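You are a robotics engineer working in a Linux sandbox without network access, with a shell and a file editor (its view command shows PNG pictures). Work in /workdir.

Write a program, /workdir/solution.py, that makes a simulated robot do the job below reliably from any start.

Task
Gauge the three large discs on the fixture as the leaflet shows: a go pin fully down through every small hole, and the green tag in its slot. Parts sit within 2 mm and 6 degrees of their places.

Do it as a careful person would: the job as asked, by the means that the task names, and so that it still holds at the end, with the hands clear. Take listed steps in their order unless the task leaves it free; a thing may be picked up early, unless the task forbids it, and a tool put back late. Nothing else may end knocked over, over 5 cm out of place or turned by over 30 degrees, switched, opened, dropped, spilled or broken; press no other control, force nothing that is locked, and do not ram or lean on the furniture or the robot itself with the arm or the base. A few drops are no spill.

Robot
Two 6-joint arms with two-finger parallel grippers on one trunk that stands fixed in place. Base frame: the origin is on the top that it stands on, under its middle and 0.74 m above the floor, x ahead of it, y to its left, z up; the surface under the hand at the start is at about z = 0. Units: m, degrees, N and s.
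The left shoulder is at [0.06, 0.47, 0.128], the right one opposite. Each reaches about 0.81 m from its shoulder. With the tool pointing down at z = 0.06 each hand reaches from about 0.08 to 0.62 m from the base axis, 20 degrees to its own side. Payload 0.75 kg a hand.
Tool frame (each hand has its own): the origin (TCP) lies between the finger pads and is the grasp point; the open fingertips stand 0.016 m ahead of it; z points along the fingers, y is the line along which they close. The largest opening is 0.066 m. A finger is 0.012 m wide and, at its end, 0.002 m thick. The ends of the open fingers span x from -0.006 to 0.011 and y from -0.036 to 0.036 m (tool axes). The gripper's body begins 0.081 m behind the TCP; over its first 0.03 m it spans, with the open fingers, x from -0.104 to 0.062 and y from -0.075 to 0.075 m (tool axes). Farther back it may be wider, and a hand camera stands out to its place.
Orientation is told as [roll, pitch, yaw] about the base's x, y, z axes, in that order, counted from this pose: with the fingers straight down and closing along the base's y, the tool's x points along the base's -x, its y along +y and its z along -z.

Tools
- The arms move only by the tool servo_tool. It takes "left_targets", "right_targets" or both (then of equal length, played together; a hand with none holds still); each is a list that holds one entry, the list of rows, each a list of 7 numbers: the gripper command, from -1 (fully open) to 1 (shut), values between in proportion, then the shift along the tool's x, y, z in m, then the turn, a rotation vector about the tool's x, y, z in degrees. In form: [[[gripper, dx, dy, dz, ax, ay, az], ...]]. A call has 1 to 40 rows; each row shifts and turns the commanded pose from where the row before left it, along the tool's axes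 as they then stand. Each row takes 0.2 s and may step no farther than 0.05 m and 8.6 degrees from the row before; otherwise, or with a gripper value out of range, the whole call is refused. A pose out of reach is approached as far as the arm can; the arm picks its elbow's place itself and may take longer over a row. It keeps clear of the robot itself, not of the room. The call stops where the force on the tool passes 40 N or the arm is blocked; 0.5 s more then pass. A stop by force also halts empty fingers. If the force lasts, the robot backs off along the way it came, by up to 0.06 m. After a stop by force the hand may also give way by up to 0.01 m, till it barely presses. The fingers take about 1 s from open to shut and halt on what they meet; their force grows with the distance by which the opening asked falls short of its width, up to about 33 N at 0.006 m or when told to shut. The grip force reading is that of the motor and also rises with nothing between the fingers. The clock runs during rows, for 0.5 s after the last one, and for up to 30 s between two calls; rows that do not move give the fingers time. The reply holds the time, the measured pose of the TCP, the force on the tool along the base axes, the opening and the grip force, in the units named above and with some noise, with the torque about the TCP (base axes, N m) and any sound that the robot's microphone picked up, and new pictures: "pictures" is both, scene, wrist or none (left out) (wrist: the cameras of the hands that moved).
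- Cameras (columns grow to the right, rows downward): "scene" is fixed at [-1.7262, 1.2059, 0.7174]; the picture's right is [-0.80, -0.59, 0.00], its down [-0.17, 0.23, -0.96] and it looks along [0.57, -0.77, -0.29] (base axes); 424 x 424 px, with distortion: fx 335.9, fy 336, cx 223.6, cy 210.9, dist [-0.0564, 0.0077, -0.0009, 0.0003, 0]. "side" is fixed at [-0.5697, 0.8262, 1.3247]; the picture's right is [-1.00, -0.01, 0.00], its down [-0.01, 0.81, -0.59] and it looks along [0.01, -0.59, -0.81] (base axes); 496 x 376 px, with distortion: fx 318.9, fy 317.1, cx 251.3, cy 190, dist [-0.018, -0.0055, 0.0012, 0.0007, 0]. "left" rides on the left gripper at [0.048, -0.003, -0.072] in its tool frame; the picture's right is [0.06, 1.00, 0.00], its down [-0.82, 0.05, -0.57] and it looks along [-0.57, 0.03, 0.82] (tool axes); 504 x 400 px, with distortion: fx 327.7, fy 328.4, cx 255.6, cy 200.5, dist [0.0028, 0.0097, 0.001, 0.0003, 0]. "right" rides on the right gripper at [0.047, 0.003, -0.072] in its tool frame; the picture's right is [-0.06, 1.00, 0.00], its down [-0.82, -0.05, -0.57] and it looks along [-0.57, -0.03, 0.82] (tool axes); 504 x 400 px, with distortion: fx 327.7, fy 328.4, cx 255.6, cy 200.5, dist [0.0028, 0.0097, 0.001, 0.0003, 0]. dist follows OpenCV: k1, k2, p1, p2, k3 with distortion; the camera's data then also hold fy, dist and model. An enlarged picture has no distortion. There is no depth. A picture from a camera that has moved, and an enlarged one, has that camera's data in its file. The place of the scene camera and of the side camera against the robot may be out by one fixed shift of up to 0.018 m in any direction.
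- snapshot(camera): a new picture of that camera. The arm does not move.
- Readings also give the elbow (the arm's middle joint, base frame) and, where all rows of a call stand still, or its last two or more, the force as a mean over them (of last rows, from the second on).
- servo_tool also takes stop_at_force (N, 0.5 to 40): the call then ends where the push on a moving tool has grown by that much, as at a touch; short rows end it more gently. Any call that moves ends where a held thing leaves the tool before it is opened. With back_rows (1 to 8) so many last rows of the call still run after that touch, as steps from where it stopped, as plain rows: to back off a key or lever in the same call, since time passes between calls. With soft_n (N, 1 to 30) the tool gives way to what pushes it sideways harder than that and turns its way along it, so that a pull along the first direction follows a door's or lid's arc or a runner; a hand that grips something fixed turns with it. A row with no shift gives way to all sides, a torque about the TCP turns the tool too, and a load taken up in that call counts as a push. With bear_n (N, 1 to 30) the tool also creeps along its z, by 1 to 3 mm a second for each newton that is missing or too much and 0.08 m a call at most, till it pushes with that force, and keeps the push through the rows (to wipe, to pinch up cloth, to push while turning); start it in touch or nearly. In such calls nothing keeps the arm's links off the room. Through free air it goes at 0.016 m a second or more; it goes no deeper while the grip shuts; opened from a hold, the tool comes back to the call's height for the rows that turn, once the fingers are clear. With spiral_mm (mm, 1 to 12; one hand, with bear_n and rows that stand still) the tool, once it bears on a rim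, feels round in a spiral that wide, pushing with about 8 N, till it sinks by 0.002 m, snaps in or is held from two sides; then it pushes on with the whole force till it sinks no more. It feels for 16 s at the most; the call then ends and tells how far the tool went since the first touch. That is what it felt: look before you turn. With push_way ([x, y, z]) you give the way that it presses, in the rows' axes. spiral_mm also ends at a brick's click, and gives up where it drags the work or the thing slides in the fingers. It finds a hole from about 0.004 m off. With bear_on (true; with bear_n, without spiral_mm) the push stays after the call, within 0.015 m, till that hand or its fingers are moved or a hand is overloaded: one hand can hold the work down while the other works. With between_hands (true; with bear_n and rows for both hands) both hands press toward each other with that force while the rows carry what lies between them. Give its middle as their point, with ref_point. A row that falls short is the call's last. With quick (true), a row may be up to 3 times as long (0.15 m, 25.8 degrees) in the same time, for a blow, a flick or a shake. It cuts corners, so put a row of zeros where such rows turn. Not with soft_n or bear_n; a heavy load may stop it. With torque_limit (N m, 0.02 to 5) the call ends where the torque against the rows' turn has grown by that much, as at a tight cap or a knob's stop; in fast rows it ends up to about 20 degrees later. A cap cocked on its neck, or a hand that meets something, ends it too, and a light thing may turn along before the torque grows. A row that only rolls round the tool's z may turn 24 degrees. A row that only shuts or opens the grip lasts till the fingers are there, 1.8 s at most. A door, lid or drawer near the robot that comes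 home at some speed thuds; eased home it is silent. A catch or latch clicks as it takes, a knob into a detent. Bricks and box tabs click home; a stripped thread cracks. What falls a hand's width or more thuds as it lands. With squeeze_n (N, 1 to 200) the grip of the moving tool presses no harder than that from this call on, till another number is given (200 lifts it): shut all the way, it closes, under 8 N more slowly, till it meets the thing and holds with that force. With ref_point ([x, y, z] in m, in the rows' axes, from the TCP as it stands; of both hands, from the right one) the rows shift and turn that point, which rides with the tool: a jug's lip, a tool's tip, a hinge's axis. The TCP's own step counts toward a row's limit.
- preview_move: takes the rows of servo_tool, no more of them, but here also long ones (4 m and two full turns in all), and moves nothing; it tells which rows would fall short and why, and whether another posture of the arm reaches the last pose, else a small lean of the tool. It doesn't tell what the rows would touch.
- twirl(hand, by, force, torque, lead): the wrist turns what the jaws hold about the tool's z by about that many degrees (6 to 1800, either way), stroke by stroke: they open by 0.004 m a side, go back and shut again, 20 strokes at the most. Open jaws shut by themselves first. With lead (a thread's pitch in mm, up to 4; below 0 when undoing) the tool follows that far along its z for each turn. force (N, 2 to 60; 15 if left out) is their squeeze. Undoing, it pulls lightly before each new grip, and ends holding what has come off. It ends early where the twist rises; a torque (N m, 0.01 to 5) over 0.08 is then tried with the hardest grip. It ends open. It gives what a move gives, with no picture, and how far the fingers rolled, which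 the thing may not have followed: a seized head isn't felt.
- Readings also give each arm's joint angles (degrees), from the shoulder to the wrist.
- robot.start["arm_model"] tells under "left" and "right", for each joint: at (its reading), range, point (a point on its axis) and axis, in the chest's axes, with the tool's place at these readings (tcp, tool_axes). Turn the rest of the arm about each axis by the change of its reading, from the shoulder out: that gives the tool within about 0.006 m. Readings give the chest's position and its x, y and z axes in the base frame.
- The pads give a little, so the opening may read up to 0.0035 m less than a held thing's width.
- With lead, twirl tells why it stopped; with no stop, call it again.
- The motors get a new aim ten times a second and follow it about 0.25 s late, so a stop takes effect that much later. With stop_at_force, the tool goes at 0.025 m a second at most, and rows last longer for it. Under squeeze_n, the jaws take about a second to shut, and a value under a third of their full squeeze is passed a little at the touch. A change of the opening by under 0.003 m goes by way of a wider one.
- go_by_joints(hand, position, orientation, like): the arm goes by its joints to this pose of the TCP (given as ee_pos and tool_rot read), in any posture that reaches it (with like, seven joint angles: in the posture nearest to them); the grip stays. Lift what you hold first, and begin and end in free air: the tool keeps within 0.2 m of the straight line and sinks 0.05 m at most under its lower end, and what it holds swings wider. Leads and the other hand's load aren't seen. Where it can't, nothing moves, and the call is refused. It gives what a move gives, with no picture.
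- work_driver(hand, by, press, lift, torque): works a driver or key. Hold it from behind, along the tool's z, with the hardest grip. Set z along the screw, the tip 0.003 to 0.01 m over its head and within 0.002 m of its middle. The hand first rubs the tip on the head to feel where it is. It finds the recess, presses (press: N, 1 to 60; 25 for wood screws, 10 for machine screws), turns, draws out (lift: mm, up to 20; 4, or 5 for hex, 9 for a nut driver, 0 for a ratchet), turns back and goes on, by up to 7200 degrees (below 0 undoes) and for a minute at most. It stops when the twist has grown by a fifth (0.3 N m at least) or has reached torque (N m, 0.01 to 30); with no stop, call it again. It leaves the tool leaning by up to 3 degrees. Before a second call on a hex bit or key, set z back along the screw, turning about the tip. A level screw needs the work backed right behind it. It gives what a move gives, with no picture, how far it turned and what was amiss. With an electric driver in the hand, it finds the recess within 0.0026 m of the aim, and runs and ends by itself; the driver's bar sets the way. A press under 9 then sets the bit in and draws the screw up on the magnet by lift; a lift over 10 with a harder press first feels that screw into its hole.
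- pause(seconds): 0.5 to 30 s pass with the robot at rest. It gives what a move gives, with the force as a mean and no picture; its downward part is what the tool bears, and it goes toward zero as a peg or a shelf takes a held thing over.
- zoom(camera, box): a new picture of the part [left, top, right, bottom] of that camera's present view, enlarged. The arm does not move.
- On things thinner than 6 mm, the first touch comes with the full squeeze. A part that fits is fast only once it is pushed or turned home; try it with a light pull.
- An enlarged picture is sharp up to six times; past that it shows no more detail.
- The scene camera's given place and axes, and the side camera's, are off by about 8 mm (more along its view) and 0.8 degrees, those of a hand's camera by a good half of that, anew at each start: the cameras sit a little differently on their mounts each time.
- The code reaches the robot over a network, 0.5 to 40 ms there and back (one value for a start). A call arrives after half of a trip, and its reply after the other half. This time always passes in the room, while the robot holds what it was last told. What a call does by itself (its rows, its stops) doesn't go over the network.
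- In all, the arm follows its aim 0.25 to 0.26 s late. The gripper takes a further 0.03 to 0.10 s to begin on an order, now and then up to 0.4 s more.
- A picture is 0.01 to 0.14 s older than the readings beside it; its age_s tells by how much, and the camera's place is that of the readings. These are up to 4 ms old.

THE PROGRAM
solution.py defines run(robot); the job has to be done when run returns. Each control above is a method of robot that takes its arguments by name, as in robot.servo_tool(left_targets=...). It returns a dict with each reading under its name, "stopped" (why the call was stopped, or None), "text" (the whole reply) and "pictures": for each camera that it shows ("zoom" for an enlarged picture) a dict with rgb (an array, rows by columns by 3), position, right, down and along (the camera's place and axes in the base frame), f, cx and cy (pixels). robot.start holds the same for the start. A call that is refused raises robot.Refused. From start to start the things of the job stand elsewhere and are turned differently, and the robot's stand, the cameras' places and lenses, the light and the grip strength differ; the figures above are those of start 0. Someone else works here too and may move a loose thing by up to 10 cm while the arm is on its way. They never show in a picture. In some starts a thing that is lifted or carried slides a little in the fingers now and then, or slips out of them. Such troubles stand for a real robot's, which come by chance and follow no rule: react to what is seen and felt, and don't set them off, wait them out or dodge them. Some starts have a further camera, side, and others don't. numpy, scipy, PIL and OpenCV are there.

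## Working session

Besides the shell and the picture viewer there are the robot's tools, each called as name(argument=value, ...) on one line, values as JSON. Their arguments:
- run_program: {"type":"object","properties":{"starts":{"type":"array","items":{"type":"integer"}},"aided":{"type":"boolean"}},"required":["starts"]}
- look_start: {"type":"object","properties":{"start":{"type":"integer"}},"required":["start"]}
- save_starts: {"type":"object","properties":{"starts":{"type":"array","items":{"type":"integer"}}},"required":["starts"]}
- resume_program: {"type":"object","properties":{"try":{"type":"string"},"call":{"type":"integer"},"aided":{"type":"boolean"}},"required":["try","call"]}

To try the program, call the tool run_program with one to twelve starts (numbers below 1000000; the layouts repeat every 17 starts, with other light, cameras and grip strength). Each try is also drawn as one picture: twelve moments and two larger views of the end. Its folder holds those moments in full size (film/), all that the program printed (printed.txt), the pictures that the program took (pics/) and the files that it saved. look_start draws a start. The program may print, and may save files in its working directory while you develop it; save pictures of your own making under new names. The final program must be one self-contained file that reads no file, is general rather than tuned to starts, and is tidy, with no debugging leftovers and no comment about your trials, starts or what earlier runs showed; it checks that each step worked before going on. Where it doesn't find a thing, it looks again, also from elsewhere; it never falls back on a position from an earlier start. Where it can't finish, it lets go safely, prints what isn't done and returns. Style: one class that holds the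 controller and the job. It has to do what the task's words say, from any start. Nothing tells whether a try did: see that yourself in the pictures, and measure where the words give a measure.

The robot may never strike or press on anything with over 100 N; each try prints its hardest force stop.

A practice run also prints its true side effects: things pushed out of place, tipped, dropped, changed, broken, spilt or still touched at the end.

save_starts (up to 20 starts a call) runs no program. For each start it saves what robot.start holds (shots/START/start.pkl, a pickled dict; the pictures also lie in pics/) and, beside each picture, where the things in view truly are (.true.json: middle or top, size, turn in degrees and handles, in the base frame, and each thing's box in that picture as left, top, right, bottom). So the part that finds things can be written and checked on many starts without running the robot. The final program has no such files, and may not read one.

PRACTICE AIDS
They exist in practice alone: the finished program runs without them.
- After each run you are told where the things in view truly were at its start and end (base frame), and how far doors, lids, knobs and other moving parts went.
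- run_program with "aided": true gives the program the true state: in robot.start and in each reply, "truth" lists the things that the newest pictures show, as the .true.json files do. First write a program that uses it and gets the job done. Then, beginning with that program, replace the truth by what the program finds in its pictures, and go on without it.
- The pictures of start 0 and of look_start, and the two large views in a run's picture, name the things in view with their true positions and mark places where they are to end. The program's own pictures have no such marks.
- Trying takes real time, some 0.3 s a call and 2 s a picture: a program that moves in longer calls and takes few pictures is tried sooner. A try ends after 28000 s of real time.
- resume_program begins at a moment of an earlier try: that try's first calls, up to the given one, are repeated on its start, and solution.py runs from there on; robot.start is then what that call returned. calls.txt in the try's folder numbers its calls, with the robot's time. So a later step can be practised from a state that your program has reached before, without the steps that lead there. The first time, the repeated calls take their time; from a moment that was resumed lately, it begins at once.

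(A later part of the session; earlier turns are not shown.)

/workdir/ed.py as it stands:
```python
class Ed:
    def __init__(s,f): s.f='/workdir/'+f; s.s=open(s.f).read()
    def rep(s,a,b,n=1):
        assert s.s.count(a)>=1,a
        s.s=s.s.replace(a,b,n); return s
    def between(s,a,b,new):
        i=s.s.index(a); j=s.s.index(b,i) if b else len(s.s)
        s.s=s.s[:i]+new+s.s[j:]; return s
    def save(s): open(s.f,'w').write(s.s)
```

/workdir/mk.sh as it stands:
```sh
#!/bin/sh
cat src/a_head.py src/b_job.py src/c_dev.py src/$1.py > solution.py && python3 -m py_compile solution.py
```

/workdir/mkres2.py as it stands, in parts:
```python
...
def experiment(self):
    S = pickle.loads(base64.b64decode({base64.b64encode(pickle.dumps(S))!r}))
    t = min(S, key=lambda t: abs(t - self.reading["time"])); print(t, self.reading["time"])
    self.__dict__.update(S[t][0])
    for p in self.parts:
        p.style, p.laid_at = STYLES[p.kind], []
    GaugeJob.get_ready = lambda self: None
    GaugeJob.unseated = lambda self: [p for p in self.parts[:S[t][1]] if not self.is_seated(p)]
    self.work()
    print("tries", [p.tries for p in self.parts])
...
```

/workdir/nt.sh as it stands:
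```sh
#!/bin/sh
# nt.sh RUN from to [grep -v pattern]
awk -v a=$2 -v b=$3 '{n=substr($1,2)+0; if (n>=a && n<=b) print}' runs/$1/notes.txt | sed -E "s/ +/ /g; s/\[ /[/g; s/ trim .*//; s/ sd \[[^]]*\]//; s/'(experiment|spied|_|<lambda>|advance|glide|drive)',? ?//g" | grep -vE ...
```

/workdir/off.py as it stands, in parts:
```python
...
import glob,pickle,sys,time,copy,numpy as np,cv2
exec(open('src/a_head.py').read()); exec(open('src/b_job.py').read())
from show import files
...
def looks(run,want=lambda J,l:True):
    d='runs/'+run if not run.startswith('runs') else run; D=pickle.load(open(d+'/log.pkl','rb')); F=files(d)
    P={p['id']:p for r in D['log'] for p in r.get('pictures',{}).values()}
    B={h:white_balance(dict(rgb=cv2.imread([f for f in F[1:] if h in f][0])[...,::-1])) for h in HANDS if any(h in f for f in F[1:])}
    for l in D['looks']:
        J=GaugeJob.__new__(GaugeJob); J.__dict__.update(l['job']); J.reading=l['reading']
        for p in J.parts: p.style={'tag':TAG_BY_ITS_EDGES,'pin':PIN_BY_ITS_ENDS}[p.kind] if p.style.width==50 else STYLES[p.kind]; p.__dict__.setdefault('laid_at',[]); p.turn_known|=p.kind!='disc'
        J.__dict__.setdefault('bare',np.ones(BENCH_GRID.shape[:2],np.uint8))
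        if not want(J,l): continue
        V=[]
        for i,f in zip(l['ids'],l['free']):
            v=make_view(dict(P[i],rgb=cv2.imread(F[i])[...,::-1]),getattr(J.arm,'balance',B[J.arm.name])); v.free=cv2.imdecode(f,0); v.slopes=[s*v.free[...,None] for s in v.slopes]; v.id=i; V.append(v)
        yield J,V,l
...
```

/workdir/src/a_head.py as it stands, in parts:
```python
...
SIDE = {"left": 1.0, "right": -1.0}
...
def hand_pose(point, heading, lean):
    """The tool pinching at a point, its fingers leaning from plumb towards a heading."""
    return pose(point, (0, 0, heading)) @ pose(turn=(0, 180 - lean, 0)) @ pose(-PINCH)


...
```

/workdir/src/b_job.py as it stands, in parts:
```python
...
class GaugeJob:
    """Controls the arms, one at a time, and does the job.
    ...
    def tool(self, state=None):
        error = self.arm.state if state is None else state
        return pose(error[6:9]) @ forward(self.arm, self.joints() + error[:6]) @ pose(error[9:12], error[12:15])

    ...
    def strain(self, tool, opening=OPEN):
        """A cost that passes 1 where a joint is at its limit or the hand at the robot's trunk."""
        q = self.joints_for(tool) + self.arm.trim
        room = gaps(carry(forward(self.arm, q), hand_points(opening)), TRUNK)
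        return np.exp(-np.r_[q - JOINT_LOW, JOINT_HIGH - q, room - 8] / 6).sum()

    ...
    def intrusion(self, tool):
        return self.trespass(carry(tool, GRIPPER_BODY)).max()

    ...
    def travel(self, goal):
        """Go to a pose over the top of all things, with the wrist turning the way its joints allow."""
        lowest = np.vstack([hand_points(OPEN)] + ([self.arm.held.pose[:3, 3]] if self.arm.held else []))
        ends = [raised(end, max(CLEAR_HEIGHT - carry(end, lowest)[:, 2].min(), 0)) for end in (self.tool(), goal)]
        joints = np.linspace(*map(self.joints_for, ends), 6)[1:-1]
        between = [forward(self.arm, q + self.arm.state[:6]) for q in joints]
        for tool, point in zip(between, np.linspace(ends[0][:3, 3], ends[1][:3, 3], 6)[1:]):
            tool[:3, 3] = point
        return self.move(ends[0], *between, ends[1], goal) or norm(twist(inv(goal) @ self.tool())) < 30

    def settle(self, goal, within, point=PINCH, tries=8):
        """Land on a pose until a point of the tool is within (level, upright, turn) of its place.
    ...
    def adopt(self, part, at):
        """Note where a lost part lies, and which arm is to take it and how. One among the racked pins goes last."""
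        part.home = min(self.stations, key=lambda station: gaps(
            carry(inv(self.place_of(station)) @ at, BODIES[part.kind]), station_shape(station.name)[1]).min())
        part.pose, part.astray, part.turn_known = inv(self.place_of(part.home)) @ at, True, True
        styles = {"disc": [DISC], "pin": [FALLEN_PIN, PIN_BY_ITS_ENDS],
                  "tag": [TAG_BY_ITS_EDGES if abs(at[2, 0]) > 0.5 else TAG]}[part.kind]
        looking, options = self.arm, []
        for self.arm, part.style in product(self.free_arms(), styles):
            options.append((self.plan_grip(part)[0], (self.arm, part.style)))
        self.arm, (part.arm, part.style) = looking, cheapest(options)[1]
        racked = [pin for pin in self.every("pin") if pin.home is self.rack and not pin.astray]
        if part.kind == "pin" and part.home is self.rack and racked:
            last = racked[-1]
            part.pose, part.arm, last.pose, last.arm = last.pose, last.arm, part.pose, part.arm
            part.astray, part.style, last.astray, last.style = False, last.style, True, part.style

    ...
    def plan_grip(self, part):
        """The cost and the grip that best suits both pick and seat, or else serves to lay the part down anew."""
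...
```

View /workdir/runs/047_start2005/film.png

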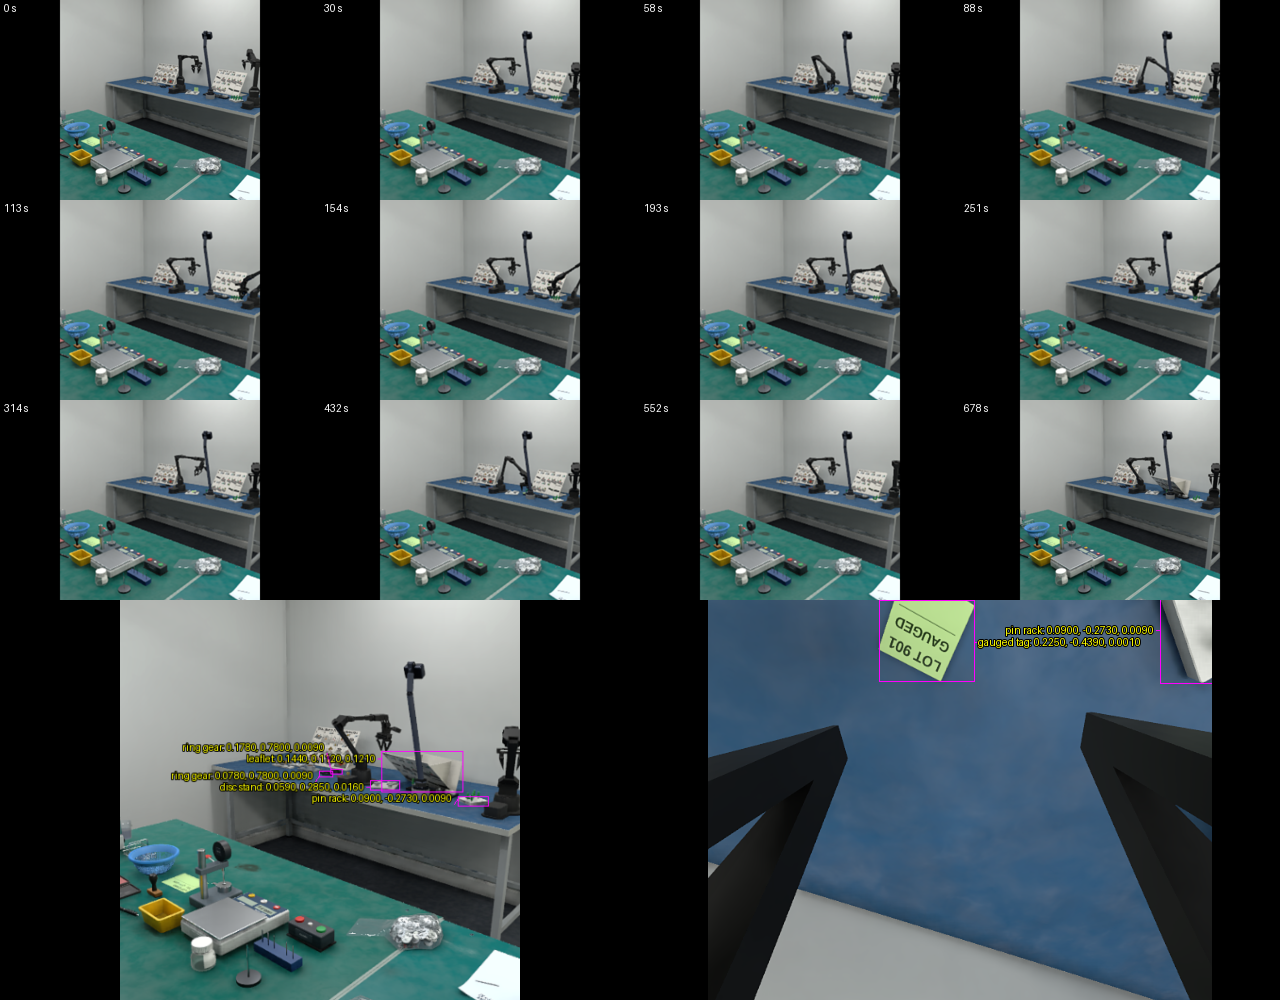

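```bash
cd /workdir && for r in 2009 2004 2001; do echo "### $r"; n=$(grep "DEV SLIP" runs/047_start$r/notes.txt | tail -1 | sed -E 's/^\[([0-9]+).*/\1/'); W=150 ./nt.sh 047_start$r $n 99999 "see |settle|SEARCH|ease|stray 1 |=====|PLAN left.*cost 1[0-9][0-9]|fingers 66" | awk '!s[$0]++' | head -48; done
```

```text
### 2009
[197 p48] STOPPED ['work', 'put', 'put', 'insert', 'travel', 'move', ] DEV SLIP in row 1
[200 p49] stray 532 0.32 [434.1 70.2 18.2] tilt 91 way -32
[202 p50] stray 372 0.53 [258.3 257.2 26.7] tilt 88 way -87
[205 p52] stray 1116 0.75 [254.7 251.6 49.8] tilt 0 way 127
[205 p52] PLAN left tag cost 0.27 lean 25.0 heading -85.6 q [32. -14. 143. 32. 40. -76.] strain 0.03 gap 25.87
[205 p52] PLAN right tag cost 2.28 lean 55.0 heading -266.51 q [69. 56. 47. 40. 31. -51.] strain 0.36 gap 13.46
[224 p56] fingers 0 1.1 30.0
[231 p60] held tag 155 null 52 15 1.53 best 52 15 1.53 moved [-0.4 -0. 0.5 -0. -0.1 0. ] foot [-1.8 0. 50.8] w 1.1
[236 p62] held tag 155 null 44 24 0.44 best 44 24 0.44 moved [0.2 0. -0.2 0. 0.1 -0. ] foot [-1. 0. 50.2] w 1.3
[249 p64] held tag SLID 155 null 37 30 1.24 best 53 12 12.25 moved [-3.1 -0. -3.1 -0. -0.2 0. ] foot [-4.6 0. 47.3] w 1.3
[258 p66] held tag 155 null 46 18 3.49 best 46 18 3.49 moved [-0.7 -0. 0.5 -0. -0.4 0. ] foot [-5.5 -0. 47.7] w 1.3
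[262 p68] held tag 155 null 47 19 11.89 best 47 19 11.89 moved [1.3 0. -1.1 -0. 0.7 -0. ] foot [-2.9 0. 46.3] w 1.3
[280 p70] held tag FAILED 155 null 24 41 2.16 best 24 41 2.16 moved [1.3 0. -1.1 -0. 0.7 -0. ] foot [-2.9 0. 46.3] w 1.3
[284 p72] held tag 155 null 39 25 1.52 best 39 25 1.52 moved [-0.4 -0. 0. -0. -0.7 0. ] foot [-5.5 0. 47.2] w 1.3
[294 p74] held tag SLID 155 null 42 21 6.91 best 45 19 0.32 moved [-1.3 -0. -2.7 -0. -0.1 0. ] foot [-5.9 0. 44.6] w 1.3
[303 p76] held tag SLID 155 null 41 23 1.45 best 45 16 0.59 moved [-1.7 0. -4.1 -0. -0.6 -0. ] foot [-8.1 0. 40.4] w 1.3
[314 p78] held tag FAILED 155 null 25 40 1.59 best 25 40 1.59 moved [-0. -0. -0. -0. 0. -0.] foot [-8.1 0. 40.4] w 1.3
[318 p80] held tag FAILED 155 null 35 30 2.39 best 35 30 2.39 moved [-0. -0. -0. -0. 0. -0.] foot [-8.1 0. 40.4] w 1.3
[322 p82] held tag SLID 155 null 32 33 2.5 best 37 25 0.54 moved [3.8 0. 9.6 -0. 0.2 0. ] foot [-4.2 0. 50.1] w 1.3
[327 p84] held tag 155 null 52 14 1.88 best 52 14 1.88 moved [-0.5 -0. -0.4 0. 0.4 0. ] foot [-4.4 0. 49.7] w 1.3
[343 p86] held tag SLID 155 null 32 34 0.12 best 42 21 3.45 moved [-1.6 -0. -3.4 -0. -1.7 0. ] foot [-7. 0. 46.5] w 1.3
[356 p88] held tag 155 null 42 22 0.5 best 42 22 0.5 moved [0.1 0. -0. -0. 0.6 -0. ] foot [-6.5 0. 46.6] w 1.3
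[361 p90] held tag 155 null 45 18 1.92 best 45 18 1.92 moved [-0.3 0. -0.3 -0. -1.1 -0. ] foot [-8.1 0. 46. ] w 1.3
[381 p92] held tag SLID 155 null 35 29 0.25 best 41 19 10.07 moved [-2.3 -0. -4.8 -0. -2.8 0. ] foot [-11.2 0. 41.1] w 1.3
[389 p94] held tag SLID 155 null 41 22 5.5 best 47 17 6.94 moved [3.7 0. 7.8 -0. 1.6 0. ] foot [-6.6 0. 49.4] w 1.1
[400 p94] fingers 10.0 10.1 0.0
[407 p96] measure tag 1 False 23 [0.19 0.23 0.24 0.21] 0.24 [0. 0. 0. 0. 0. 180.]
[410 p98] measure tag 1 False 30 [0.19 0.33 0.28 0.2 ] 0.33 [0. 0. 0. 0. 0. 180.]
[413 p100] measure tag 1 False 28 [0.23 0.3 0.26 0.22] 0.3 [0. 0. 0. 0. 0. 180.]
[415 p101] stray 2244 0.64 [277. -139.7 47. ] tilt 142 way 68
[418 p103] stray none
[421 p104] stray 1104 0.61 [280.5 -138. 53.2] tilt 123 way 61
[424 p106] stray 684 0.35 [278.1 -131.7 53.7] tilt 3 way -146
[426 p107] stray 324 0.35 [273.8 -110. 51.1] tilt 81 way -134
[428 p108] stray 1684 0.59 [298.2 -140.6 30.1] tilt 102 way -60
[431 p110] stray 684 0.45 [278.8 -137.9 54.6] tilt 5 way -91
[433 p111] stray 1016 0.5 [278.5 -141.6 69.6] tilt 9 way -97
[436 p113] stray 1188 0.51 [294.5 -132.2 37.9] tilt 112 way -45
[436 p113] PLAN left tag cost 10.41 lean 140.0 heading -41.05 q [72. 47. 56. -12. 50. 38.] strain 0.07 gap 1.53
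[436 p113] PLAN right tag cost 9.77 lean -95.0 heading -222.02 q [46. 21. 97. 18. 69. -99.] strain 0.0 gap 5.87
[441 p116] stray 708 0.41 [279.9 -147.7 46.3] tilt 7 way -92
[444 p118] stray 1132 0.49 [293.1 -138.5 35.7] tilt 69 way 128
[444 p118] PLAN left tag cost 6.62 lean -30.0 heading -47.66 q [73. 39. 75. -21. 29. 43.] strain 0.08 gap 2.76
[444 p118] PLAN right tag cost 1.87 lean 25.0 heading -228.68 q [72. 36. 85. -33. 91. -53.] strain 0.01 gap 3.71
[449 p121] stray 1012 0.57 [281.6 -133.6 42.2] tilt 50 way 108
[452 p123] stray 456 0.32 [276. -135.2 53.9] tilt 3 way 14
[454 p124] stray 948 0.43 [281.6 -150.1 31. ] tilt 4 way -161
[457 p126] stray 1008 0.48 [299. -138.7 38. ] tilt 82 way 42
### 2004
[218 p53] STOPPED ['work', 'put', 'put', 'insert', 'travel', 'move', ] DEV SLIP in row 4
[221 p54] stray 492 0.58 [227.5 184. 21.5] tilt 94 way 94
[224 p56] stray 1340 0.76 [228.9 187.1 23.4] tilt 89 way -85
[224 p56] PLAN left tag cost 1.8 lean 50.0 heading -85.09 q [67. 31. 91. -12. 96. -15.] strain 0.01 gap 6.15
[224 p56] PLAN right tag cost 3.08 lean 50.0 heading -85.43 q [71. 48. 59. 23. 39. 142.] strain 0.09 gap 6.15
[242 p60] fingers 0 1.2 32.9
[249 p64] held tag 55 null 49 8 0.71 best 49 8 0.71 moved [-0.1 0. 0.1 -0. -0.2 0. ] foot [21.6 0. 41.1] w 1.2
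[254 p66] held tag 55 null 50 7 0.6 best 50 7 0.6 moved [-0.2 0. 0.2 -0. -0.1 -0. ] foot [21.5 0. 41.2] w 1.2
[273 p68] held tag 55 null 46 11 4.84 best 46 11 4.84 moved [-0.5 0. 0.8 -0. -0.3 0. ] foot [21.1 0. 41.9] w 1.2
[277 p70] held tag 155 null 45 12 4.13 best 45 12 4.13 moved [-0.5 0. 0.8 -0. -0.3 0. ] foot [21.1 0. 41.8] w 1.2
[293 p70] fingers 10.0 10.2 0.1
[300 p72] measure tag 1 False 42 [0.27 0.4 0.44 0.4 ] 0.44 [0. 0. 0. 0. 0. 0.]
[303 p74] measure tag 1 False 48 [0.26 0.52 0.46 0.33] 0.52 [0. 0. 0. 0. 0. 0.]
[306 p76] measure tag 1 False 44 [0.41 0.45 0.46 0.16] 0.46 [0. 0. 0. 0. 0. 0.]
[308 p77] stray 1848 0.65 [275.3 -129.4 41.9] tilt 12 way 98
[311 p79] stray 1452 0.68 [276.9 -126.1 47.5] tilt 13 way 108
[311 p79] PLAN left tag cost 0.32 lean 25.0 heading -91.8 q [65. 36. 78. 23. 33. -44.] strain 0.06 gap 6.72
[311 p79] PLAN right tag cost 0.12 lean 20.0 heading 87.93 q [56. 10. 110. 0. 51. -32.] strain 0.0 gap 14.9
[312 p79] PLAN right tag cost 0.12 lean 20.0 heading 87.93 q [56. 10. 110. 0. 51. -32.] strain 0.0 gap 14.9
[317 p82] stray 2100 0.64 [273.4 -114.5 51.2] tilt 7 way 89
[320 p84] stray 1300 0.73 [285. -112. 38.2] tilt 81 way -90
[320 p84] PLAN left tag cost 9.07 lean 105.0 heading -90.22 q [66. 47. 52. 14. 61. -29.] strain 0.1 gap 12.07
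[320 p84] PLAN right tag cost 1.52 lean 25.0 heading -90.54 q [38. 11. 133. 96. 42. 49.] strain 0.03 gap 14.02
[325 p87] stray 1388 0.59 [277.2 -106.6 31. ] tilt 99 way 91
[328 p89] stray 1332 0.71 [283.3 -113.2 38.7] tilt 81 way -90
[328 p89] PLAN left tag cost 9.12 lean 105.0 heading -89.9 q [66. 46. 52. 13. 60. -28.] strain 0.1 gap 12.45
[328 p89] PLAN right tag cost 2.52 lean 40.0 heading -90.15 q [43. 7. 127. 63. 34. 83.] strain 0.03 gap 13.54
[333 p92] stray 2392 0.64 [279.1 -106.5 31.1] tilt 82 way -89
[336 p94] stray 1332 0.71 [285.2 -112.7 40.7] tilt 81 way -90
[336 p94] PLAN left tag cost 9.17 lean 105.0 heading -90.01 q [66. 47. 51. 13. 61. -28.] strain 0.11 gap 14.5
[336 p94] PLAN right tag cost 3.5 lean 50.0 heading -90.22 q [46. 8. 120. 39. 37. 108.] strain 0.02 gap 15.33
[341 p97] stray 1880 0.65 [278.8 -107.3 31.3] tilt 82 way -89
[344 p99] stray 1332 0.72 [285.1 -112.7 40.9] tilt 81 way -90
[344 p99] PLAN left tag cost 9.2 lean 105.0 heading -89.83 q [66. 47. 52. 13. 61. -28.] strain 0.11 gap 14.6
[344 p99] PLAN right tag cost 4.14 lean 30.0 heading -90.01 q [39. 9. 131. 86. 38. 59.] strain 0.02 gap 15.31
[349 p102] stray 1188 0.34 [424.8 -14. 15.6] tilt 62 way 124
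[351 p103] stray 1180 0.43 [278.6 -122. 30.4] tilt 89 way -90
[354 p105] stray 1220 0.72 [283.9 -111.8 42.7] tilt 80 way -91
[354 p105] PLAN left tag cost 9.22 lean 105.0 heading -91.24 q [65. 46. 53. 15. 60. -30.] strain 0.09 gap 15.44
[354 p105] PLAN right tag cost 4.91 lean 55.0 heading -91.4 q [49. 8. 116. 28. 41. 122.] strain 0.01 gap 16.2
[359 p108] stray 1828 0.65 [279.1 -107.4 31.7] tilt 82 way -89
[362 p110] stray 1332 0.72 [275. -115.1 53.7] tilt 9 way 118
[362 p110] PLAN left tag cost 1.05 lean 25.0 heading -87.39 q [67. 34. 77. 13. 38. -29.] strain 0.03 gap 14.63
[362 p110] PLAN right tag cost 1.26 lean 40.0 heading -267.53 q [48. 3. 125. 39. 32. -76.] strain 0.03 gap 18.92
[363 p110] PLAN left tag cost 1.05 lean 25.0 heading -87.39 q [67. 34. 77. 13. 38. -29.] strain 0.03 gap 14.63
[368 p113] stray 1808 0.64 [278.9 -140.8 31.9] tilt 156 way 42
[371 p115] stray none
[374 p116] stray 2276 0.65 [273.7 -115.5 53.6] tilt 7 way 91
### 2001
[401 p130] STOPPED ['work', 'put', 'put', 'insert', 'travel', 'move', ] DEV SLIP in row 2
[404 p131] stray 228 0.61 [32.7 144.4 37.5] tilt 7 way -147
[407 p133] stray 1352 0.8 [31.7 138.5 27.1] tilt 179 way -65
[407 p133] PLAN left tag cost 9.85 lean -135.0 heading -122.1 q [80. 2. 147. 102. 29. -136.] strain 0.14 gap 9.23
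[407 p133] PLAN right tag cost 10.8 lean -155.0 heading 57.61 q [95. 47. 58. -18. 56. 45.] strain 0.26 gap 9.18
[426 p137] fingers 0 1.2 33.0
[430 p139] LAY tag 1 lean -139.82
[442 p139] LAY done True [173. 114. 51.] tilt 119 way 75
[444 p140] stray 2288 0.79 [201.8 116.3 -0.1] tilt 91 way 76
[447 p142] stray 2052 0.81 [202. 117.5 4.2] tilt 85 way 76
[447 p142] PLAN left tag cost 9.47 lean -85.0 heading -103.68 q [68. 15. 113. -2. 51. -34.] strain 0.0 gap 1.44
[447 p142] PLAN right tag cost 9.94 lean 100.0 heading 75.97 q [75. 51. 51. -2. 64. -1.] strain 0.14 gap 1.44
[466 p147] stray 3160 0.78 [200.6 116.3 -0.5] tilt 90 way 77
[469 p149] stray 2052 0.81 [201.1 117.6 3.7] tilt 87 way 77
[469 p149] PLAN left tag cost 10.87 lean -65.0 heading -103.58 q [60. 8. 128. 27. 30. -66.] strain 0.06 gap 0.92
[469 p149] PLAN right tag cost 10.48 lean 100.0 heading 76.14 q [75. 52. 48. -2. 67. -1.] strain 0.21 gap 0.92
[470 p149] PLAN right tag cost 10.48 lean 100.0 heading 76.14 q [75. 52. 48. -2. 67. -1.] strain 0.21 gap 0.92
[482 p154] stray 2604 0.77 [221.3 112.8 1.5] tilt 92 way 76
[485 p156] stray 1644 0.72 [222. 112.8 1.3] tilt 91 way 76
[485 p156] PLAN left tag cost 11.91 lean 90.0 heading 76.1 q [67. 15. 114. 1. 51. 143.] strain 0.02 gap -0.26
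[485 p156] PLAN right tag cost 13.02 lean 105.0 heading 75.85 q [74. 51. 51. 1. 64. -2.] strain 0.12 gap -0.26
[486 p156] PLAN left tag cost 11.91 lean 90.0 heading 76.1 q [67. 15. 114. 1. 51. 143.] strain 0.02 gap -0.26
[501 p160] fingers 0 48.8 33.1
[506 p162] LAY tag 1 lean 92.41
[518 p162] LAY done True [278. 124. -2.] tilt 42 way 13
[520 p163] stray 4704 0.8 [280.1 119.4 18.6] tilt 63 way 86
[523 p165] stray 2052 0.78 [286.2 119.3 3. ] tilt 91 way -11
[523 p165] PLAN left tag cost 11.64 lean 145.0 heading -10.89 q [77. 21. 126. -86. 48. 137.] strain 0.01 gap 1.41
[523 p165] PLAN right tag cost 95.94 lean -115.0 heading -189.82 q [73. 72. 11. -24. 93. -99.] strain 41.25 gap 1.41
[539 p169] fingers 0 48.8 32.8
[544 p171] LAY tag 1 lean 145.15
[555 p171] LAY done True [209. 42. 18.] tilt 109 way 30
[557 p172] stray 3224 0.79 [231.4 53.7 4. ] tilt 88 way 30
[560 p174] stray 1444 0.82 [215.9 46.6 5. ] tilt 89 way 27
[560 p174] PLAN left tag cost 11.04 lean -110.0 heading -152.68 q [78. 31. 89. -22. 68. -65.] strain 0.0 gap 3.39
[560 p174] PLAN right tag cost 11.49 lean 115.0 heading 30.98 q [74. 37. 78. -24. 47. 57.] strain 0.01 gap 3.39
[575 p178] fingers 0 48.8 32.9
[580 p180] LAY tag 1 lean -110.69
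[592 p180] LAY done True [180. 163. 0.] tilt 80 way 30
[594 p181] stray 2712 0.81 [207.6 176.9 0.3] tilt 87 way 31
[597 p183] stray 2052 0.78 [207.4 176.6 4.2] tilt 90 way 30
[597 p183] PLAN left tag cost 10.76 lean -120.0 heading -150.15 q [80. 14. 121. -34. 59. -49.] strain 0.0 gap 1.7
[597 p183] PLAN right tag cost 11.89 lean 145.0 heading 33.95 q [84. 59. 51. -59. 48. 83.] strain 0.32 gap 1.7
[613 p187] fingers 0 48.8 33.2
[618 p189] LAY tag 1 lean -121.29
[629 p189] LAY done True [130. 92. 16.] tilt 106 way 90
[631 p190] stray 2452 0.79 [131.9 117.8 0.5] tilt 94 way 90
[634 p192] stray 1824 0.78 [131.4 117.5 1.1] tilt 89 way 90
```

```bash
cd /workdir && python - <<'E'
from ed import Ed
e=Ed('src/b_job.py')
e.rep('''        """Go to a pose over the top of all things, with the wrist turning the way its joints allow."""''',
'''        """Go to a pose over all things and round the leaflet, with the wrist turning the way its joints allow."""''')
e.rep('''            tool[:3, 3] = point
''','''            tool[:3, 3] = point
            while self.intrusion(tool) > max(0.5, *map(self.intrusion, ends)):
                tool[0, 3] -= 10
''')
e.rep('''            options.append((self.plan_grip(part)[0], (self.arm, part.style)))
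''','''            # The right arm has more room to lay a pin or the tag down for a new grip.
            weight = 1.25 if part.kind != "disc" and self.arm.name == "left" else 1.0
            options.append((weight * self.plan_grip(part)[0], (self.arm, part.style)))
''')
e.save()
E
cat > t46.py <<'E'
from off import *
import sys
def probe(J,goal):
    out=[]
    J.move=lambda *t: out.extend(t) or True
    J.travel(goal)
    line=np.linspace(out[0][:3,3],out[5][:3,3],6)
    return np.array([l[0]-t[0,3] for l,t in zip(line,out)]),out
for run in sorted(glob.glob('runs/042*'))+['runs/047_start2005']:
    D=pickle.load(open(run+'/log.pkl','rb')); last={}; n=0; pulls=[]
    for l in D['looks']:
        J=GaugeJob.__new__(GaugeJob); J.__dict__.update(l['job']); J.reading=l['reading']
        side=SIDE[J.arm.name]
        for goal in [hand_pose((215, side * 410, 190), -side * 30, 0)]+([last[J.arm.name]] if J.arm.name in last else []):
            p,out=probe(J,goal); n+=1
            if p.max()>1: pulls.append((l['call'],p.round().astype(int).tolist(),[round(J.strain(t),1) for t in out[:6]],[t[:2,3].round().tolist() for t in (out[0],out[5])]))
        last[J.arm.name]=J.tool()
    print(run,n,len(pulls))
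    for p in pulls[:8]: print('   ',str(p).replace('np.float64',''))
E
OMP_NUM_THREADS=1 python t46.py
```

```text
runs/042_start2000 172 0
runs/042_start2001 196 0
runs/042_start2002 174 0
runs/042_start2003 174 3
    (24, [0, 0, 10, 10, 0, 0], [(0.0), (0.0), (0.0), (0.0), (0.0), (0.0)], [[257.0, 400.0], [256.0, 389.0]])
    (33, [0, 10, 10, 10, 10, 0], [(0.0), (0.0), (0.0), (0.0), (0.0), (0.0)], [[267.0, 394.0], [267.0, 394.0]])
    (442, [0, 10, 0, 0, 0, 0], [(0.0), (0.0), (0.0), (0.0), (0.0), (0.0)], [[295.0, -217.0], [295.0, -216.0]])
runs/042_start2004 172 0
runs/042_start2005 178 0
runs/042_start2006 178 0
runs/042_start2007 192 0
runs/042_start2008 176 0
runs/042_start2009 170 0
runs/042_start2010 184 0
runs/042_start2011 174 0
runs/047_start2005 156 5
    (371, [0, 50, 20, 0, 0, 0], [(0.0), (0.0), (0.0), (0.0), (0.0), (0.0)], [[287.0, -428.0], [192.0, -74.0]])
    (377, [0, 120, 50, 0, 10, 0], [(0.0), (0.0), (0.0), (0.0), (0.0), (0.0)], [[358.0, -427.0], [217.0, -409.0]])
    (380, [0, 100, 40, 0, 10, 0], [(0.0), (0.0), (0.0), (0.0), (0.0), (0.0)], [[340.0, -429.0], [217.0, -409.0]])
    (392, [0, 110, 40, 0, 10, 0], [(0.0), (0.0), (0.0), (0.0), (0.0), (0.0)], [[343.0, -430.0], [217.0, -409.0]])
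    (398, [0, 50, 90, 120, 150, 0], [(0.0), (0.0), (0.0), (0.0), (0.2), (0.0)], [[194.0, -129.0], [343.0, -430.0]])
```

```bash
cd /workdir && sed -i 's/        p.style, p.laid_at = STYLES\[p.kind\], \[\]/        if not hasattr(p, "laid_at"): p.style, p.laid_at = STYLES[p.kind], []/' mkres2.py && python mkres2.py 047_start2005:395:13 && python -m py_compile solution.py
```

```text
state of call 398 597.4 ['395 597.4 s servo_tool', '396 603.8 s servo_tool']
```

resume_program(try="047_start2005", call=395, aided=true)

```text
start 2005: the program ran to its end; ended at 1629 s after 526 calls; force stops 1, the hardest at 49 N; side effects: none; picture: runs/048_start2005/film.png
truly, at the start (base frame, m): gauged tag middle [0.111, 0.266, 0.041], turned -67.0 degrees; large flange disc middle [0.012, 0.309, 0.027], turned -15.0 degrees; large flange disc middle [0.042, 0.235, 0.027], turned 48.0 degrees; large flange disc middle [0.081, 0.338, 0.027], turned -59.0 degrees; leaflet middle [0.396, -0.018, 0.133], turned -99.0 degrees; pin rack middle [0.089, -0.273, 0.009], turned -116.0 degrees; gearbox cover middle [0.083, 0.635, 0.008], turned -86.0 degrees; ring gear middle [0.178, 0.78, 0.009], turned -98.0 degrees; disc stand middle [0.059, 0.285, 0.016], turned -67.0 degrees
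truly, at the end (base frame, m): gauged tag middle [0.337, -0.429, 0.001], turned 90.0 degrees; large flange disc middle [0.108, 0.02, 0.035], turned 0.0 degrees; large flange disc middle [0.108, -0.06, 0.035], turned 120.0 degrees; large flange disc middle [0.108, 0.1, 0.035], turned 0.0 degrees; pin rack middle [0.089, -0.274, 0.009], turned -116.0 degrees; disc stand middle [0.059, 0.286, 0.016], turned -67.0 degrees; gearbox cover middle [0.083, 0.635, 0.008], turned -86.0 degrees; ring gear middle [0.178, 0.78, 0.009], turned -98.0 degrees; leaflet middle [0.431, -0.042, 0.133], turned -96.0 degrees; ring gear middle [0.078, 0.78, 0.009], turned -84.0 degrees
597.4 597.4
Stopped: pin 9 was lost and not found again. Not done: pin 9, tag 1.
tries [4, 5, 5, 2, 3, 2, 2, 2, 4, 2, 7, 14, 17]
calls 526 pictures 154 time 1628.8
```

```bash
cd /workdir && grep -n "STOPPED\|TEXT" runs/048_start2005/notes.txt | sed -E "s/'(experiment|spied|_|<lambda>|advance|glide|drive)',? ?//g" | cut -c1-260 | head -20; python - <<'E'
import pickle,numpy as np
D=pickle.load(open('runs/048_start2005/log.pkl','rb'))
for i,d in enumerate(D['log']):
    for h in ('left','right'):
        f=d.get(h+'_force')
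        if f and (np.hypot(f[0],f[1])>11 or abs(f[2])>17): print(i,h,f,d[h+'_ee_pos'],d[h+'_tool_rot'],[s for s in d.get('stack',[]) if s not in ('spied','_','<lambda>','experiment','work','advance','glide','drive')])
E
W=150 ./nt.sh 048_start2005 0 9999 "see |settle|ease|stray 1 |fingers|held|measure" | sed -n '/pin 9/,$p' | head -70
```

```text
188:[335 p70] STOPPED ['work', 'put', 'lay_down', 'travel', 'move', ] stopped in row 22 (right hand): the force on the tool passed its limit at 49 N (the readings are from after the stop); the commanded pose is now the measured one
217:[371 p79] TEXT ['work', 'put', 'insert', 'travel', 'move', ] right hand out of reach, approached as far as the arm can: row 5 (row 5: the arm would meet the robot's body; short by 0.013 m and 3.0 degrees)
233:[397 p84] TEXT ['work', 'pick', 'travel', 'move', ] right hand out of reach, approached as far as the arm can: row 35 (row 35: joint 6 at its end (1 is at the shoulder); short by 0.003 m and 3.0 degrees)
251:[408 p90] TEXT ['work', 'pick', 'move', ] right hand out of reach, approached as far as the arm can: row 2 (row 2: the arm would meet the robot's body; short by 0.025 m and 3.0 degrees)
266:[417 p95] TEXT ['work', 'pick', 'move', ] right hand out of reach, approached as far as the arm can: row 2 (row 2: the arm would meet the robot's body; short by 0.025 m and 2.0 degrees)
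281:[426 p100] TEXT ['work', 'pick', 'move', ] right hand out of reach, approached as far as the arm can: row 2 (row 2: the arm would meet the robot's body; short by 0.025 m and 2.0 degrees)
284:[427 p100] TEXT ['work', 'search', 'suspects', 'survey', 'travel', 'move', ] right hand out of reach, approached as far as the arm can: row 1 (row 1: the arm would meet the robot's body; short by 0.014 m and 1.0 degrees)
297:[434 p104] TEXT ['work', 'pick', 'travel', 'move', ] right hand out of reach, approached as far as the arm can: row 23 (row 23: joint 6 at its end (1 is at the shoulder); short by 0.021 m and 1.0 degrees)
313:[445 p111] TEXT ['work', 'pick', 'move', ] right hand out of reach, approached as far as the arm can: row 2 (row 2: the arm would meet the robot's body; short by 0.024 m and 2.0 degrees)
316:[446 p111] TEXT ['work', 'search', 'suspects', 'survey', 'travel', 'move', ] right hand out of reach, approached as far as the arm can: row 1 (row 1: the arm would meet the robot's body; short by 0.013 m and 1.0 degrees)
330:[456 p117] TEXT ['work', 'pick', 'move', ] right hand out of reach, approached as far as the arm can: row 2 (row 2: the arm would meet the robot's body; short by 0.025 m and 2.0 degrees)
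333:[457 p117] TEXT ['work', 'search', 'suspects', 'survey', 'travel', 'move', ] right hand out of reach, approached as far as the arm can: row 1 (row 1: the arm would meet the robot's body; short by 0.017 m and 1.0 degrees)
335:[459 p118] TEXT ['work', 'search', 'suspects', 'survey', 'travel', 'move', ] right hand out of reach, approached as far as the arm can: row 1 (row 1: the arm would meet the robot's body; short by 0.018 m and 1.0 degrees)
337:[461 p119] TEXT ['work', 'search', 'suspects', 'survey', 'travel', 'move', ] right hand out of reach, approached as far as the arm can: row 1 (row 1: the arm would meet the robot's body; short by 0.017 m and 1.0 degrees)
339:[463 p120] TEXT ['work', 'search', 'suspects', 'survey', 'travel', 'move', ] right hand out of reach, approached as far as the arm can: row 1 (row 1: the arm would meet the robot's body; short by 0.017 m and 2.0 degrees)
341:[465 p121] TEXT ['work', 'search', 'suspects', 'survey', 'travel', 'move', ] right hand out of reach, approached as far as the arm can: row 1 (row 1: the arm would meet the robot's body; short by 0.017 m and 2.0 degrees)
43 right [0.0, 16.7, -0.5] [0.0855, 0.0833, 0.098] [-0.4, -14.8, 69.3] ['put', 'move']
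78 left [2.5, -16.2, -1.6] [0.1086, 0.0161, 0.0598] [5.1, 15.4, -55.4] ['put', 'move']
124 right [2.4, 10.9, -2.0] [0.1021, 0.0257, 0.1031] [-1.1, -32.0, 129.2] ['put', 'move']
166 right [1.6, 12.7, -1.6] [0.1177, 0.0161, 0.1018] [-1.7, -17.1, 120.0] ['put', 'move']
246 left [1.2, -13.3, 0.4] [0.096, -0.0382, 0.0816] [2.0, -4.5, -66.2] ['put', 'insert', 'travel', 'move']
266 left [1.6, -16.0, -0.5] [0.1028, -0.0533, 0.0686] [1.6, -4.4, -66.4] ['put', 'move']
329 right [4.4, -1.9, 17.6] [0.082, -0.2387, 0.0303] [0.3, 20.9, 72.2] ['pick', 'set_fingers']
497 right [-5.7, -12.5, 3.3] [0.3379, 0.1059, 0.1019] [2.1, -29.9, 14.8] ['search', 'inspect', 'travel', 'move']
500 right [2.9, 12.4, 0.5] [0.134, 0.0403, 0.1724] [1.1, -9.1, 127.7] ['search', 'suspects', 'survey', 'travel', 'move']
507 left [-8.9, 10.6, 6.8] [0.3653, -0.0677, 0.1096] [-2.5, -32.1, -8.3] ['search', 'inspect', 'travel', 'move']
[396 p84] ===== pin 9 from rack t 1157.7
[396 p84] PLAN right pin cost 137.38 lean -42.3 heading -77.79 q [90. 11. 143. -12. 75. 178.] strain 50.14 gap -6.98
[397 p84] TEXT ['work', 'pick', 'travel', 'move', ] right hand out of reach, approached as far as the arm can: row 35 (row 35: joint 6 at its end (1 i
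[397 p84] ===== pin 9 from None t 1166.4
[397 p84] SEARCH pin 9
[399 p85] stray none
[401 p86] stray 732 0.53 [95.4 -376.2 10.1] tilt 95 way -154
[404 p88] stray 779 0.61 [95. -375.6 3.3] tilt 85 way -168
[404 p88] PLAN left pin cost 118.39 lean 55.0 heading -170.82 q [96. 75. 11. -30. 100. -78.] strain 55.57 gap -2.39
[404 p88] PLAN left pin cost 127.08 lean -78.02 heading -80.88 q [88. 73. 11. 3. 79. 7.] strain 54.3 gap -5.04
[404 p88] PLAN right pin cost 176.5 lean 135.0 heading -166.56 q [47. 13. 142. 14. 77. -147.] strain 501.22 gap -7.49
[404 p88] PLAN right pin cost 130.84 lean -43.46 heading -78.33 q [85. 12. 141. -10. 77. 168.] strain 51.03 gap -5.04
[404 p88] ===== pin 9 from rack t 1181.6
[404 p88] PLAN right pin cost 130.84 lean -43.46 heading -78.33 q [85. 12. 141. -10. 77. 168.] strain 51.03 gap -5.04
[408 p90] TEXT ['work', 'pick', 'move', ] right hand out of reach, approached as far as the arm can: row 2 (row 2: the arm would meet the robot's body
[408 p90] ===== pin 9 from None t 1202.7
[408 p90] SEARCH pin 9
[410 p91] stray 1027 0.56 [95.8 -374.2 10.1] tilt 52 way -174
[413 p93] stray 779 0.6 [96. -376.2 1.4] tilt 92 way -168
[413 p93] PLAN left pin cost 122.58 lean 85.0 heading -170.26 q [91. 73. 11. -7. 97. -80.] strain 54.44 gap -4.07
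[413 p93] PLAN left pin cost 128.13 lean -77.38 heading -80.26 q [89. 73. 11. -4. 81. 9.] strain 54.35 gap -5.37
[413 p93] PLAN right pin cost 199.98 lean 145.0 heading -168.01 q [40. 13. 144. 17. 76. -160.] strain 560.83 gap -6.64
[413 p93] PLAN right pin cost 116.04 lean -34.92 heading -77.63 q [89. 12. 142. -12. 76. 176.] strain 43.65 gap -5.37
[413 p93] ===== pin 9 from rack t 1215.0
[413 p93] PLAN right pin cost 116.04 lean -34.92 heading -77.63 q [89. 12. 142. -12. 76. 176.] strain 43.65 gap -5.37
[417 p95] TEXT ['work', 'pick', 'move', ] right hand out of reach, approached as far as the arm can: row 2 (row 2: the arm would meet the robot's body
[417 p95] ===== pin 9 from None t 1235.3
[417 p95] SEARCH pin 9
[419 p96] stray 955 0.57 [96.2 -375.1 4. ] tilt 58 way -172
[422 p98] stray 828 0.6 [95.8 -375.8 2.5] tilt 91 way -168
[422 p98] PLAN left pin cost 120.61 lean 55.0 heading -170.17 q [97. 76. 11. -35. 102. -78.] strain 56.28 gap -3.05
[422 p98] PLAN left pin cost 123.81 lean -74.0 heading -80.17 q [89. 73. 11. -3. 81. 9.] strain 54.3 gap -3.66
[422 p98] PLAN right pin cost 192.3 lean 145.0 heading -167.91 q [43. 16. 141. 15. 78. -149.] strain 443.62 gap -8.14
[422 p98] PLAN right pin cost 101.49 lean -36.67 heading -77.54 q [88. 11. 142. -12. 76. 174.] strain 38.84 gap -3.66
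[422 p98] ===== pin 9 from rack t 1247.5
[422 p98] PLAN right pin cost 101.49 lean -36.67 heading -77.54 q [88. 11. 142. -12. 76. 174.] strain 38.84 gap -3.66
[426 p100] TEXT ['work', 'pick', 'move', ] right hand out of reach, approached as far as the arm can: row 2 (row 2: the arm would meet the robot's bod
[426 p100] ===== pin 9 from None t 1268.9
[426 p100] SEARCH pin 9
[427 p100] TEXT ['work', 'search', 'suspects', 'survey', 'travel', 'move', ] right hand out of reach, approached as far as the arm can: row 1 (row 1: 
[428 p101] stray none
[430 p102] stray 755 0.52 [94.1 -377.7 0.5] tilt 80 way -162
[433 p104] stray 877 0.61 [95.2 -375. 2.3] tilt 92 way -168
[433 p104] PLAN left pin cost 121.08 lean 85.0 heading -170.09 q [91. 73. 11. -7. 97. -80.] strain 54.41 gap -3.23
[433 p104] PLAN left pin cost 125.67 lean -75.03 heading -80.09 q [89. 73. 11. -4. 81. 9.] strain 54.31 gap -4.55
[433 p104] PLAN right pin cost 172.78 lean 145.0 heading -168.06 q [40. 13. 144. 17. 76. -159.] strain 571.16 gap -5.76
[433 p104] PLAN right pin cost 105.36 lean -37.42 heading -77.68 q [89. 11. 142. -12. 76. 176.] strain 38.45 gap -4.55
[433 p104] ===== pin 9 from rack t 1281.6
[433 p104] PLAN right pin cost 105.36 lean -37.42 heading -77.68 q [89. 11. 142. -12. 76. 176.] strain 38.45 gap -4.55
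[434 p104] TEXT ['work', 'pick', 'travel', 'move', ] right hand out of reach, approached as far as the arm can: row 23 (row 23: joint 6 at its end (1 
[436 p106] ===== pin 9 from None t 1305.9
[436 p106] SEARCH pin 9
[438 p107] stray 884 0.61 [95.8 -376. 0.1] tilt 87 way -168
[441 p109] stray 827 0.59 [95.8 -375.9 1.9] tilt 92 way -168
[441 p109] PLAN left pin cost 121.72 lean 85.0 heading -170.14 q [91. 73. 11. -7. 97. -80.] strain 54.43 gap -3.61
[441 p109] PLAN left pin cost 127.28 lean -76.08 heading -80.15 q [89. 73. 11. -5. 81. 9.] strain 54.33 gap -5.11
[441 p109] PLAN right pin cost 191.87 lean 145.0 heading -167.97 q [40. 13. 144. 17. 76. -159.] strain 645.59 gap -6.16
[441 p109] PLAN right pin cost 117.29 lean -37.25 heading -77.53 q [89. 11. 142. -12. 76. 176.] strain 42.13 gap -5.11
[441 p109] ===== pin 9 from rack t 1319.5
[441 p109] PLAN right pin cost 117.29 lean -37.25 heading -77.53 q [89. 11. 142. -12. 76. 176.] strain 42.13 gap -5.11
[445 p111] TEXT ['work', 'pick', 'move', ] right hand out of reach, approached as far as the arm can: row 2 (row 2: the arm would meet the robot's bod
[445 p111] ===== pin 9 from None t 1343.5
[445 p111] SEARCH pin 9
[446 p111] TEXT ['work', 'search', 'suspects', 'survey', 'travel', 'move', ] right hand out of reach, approached as far as the arm can: row 1 (row 1: 
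[447 p112] stray none
[449 p113] stray 828 0.54 [94.5 -378. 2.7] tilt 84 way -161
[452 p115] stray 803 0.59 [95.4 -374.8 1.9] tilt 94 way -168
[452 p115] PLAN left pin cost 121.76 lean 90.0 heading -170.23 q [90. 73. 11. -4. 96. -81.] strain 54.37 gap -3.61
[452 p115] PLAN left pin cost 129.86 lean -76.78 heading -80.24 q [90. 73. 11. -6. 81. 9.] strain 54.34 gap -5.83
[452 p115] PLAN right pin cost 170.79 lean 150.0 heading -168.44 q [38. 16. 142. 17. 77. -161.] strain 492.55 gap -6.15
```

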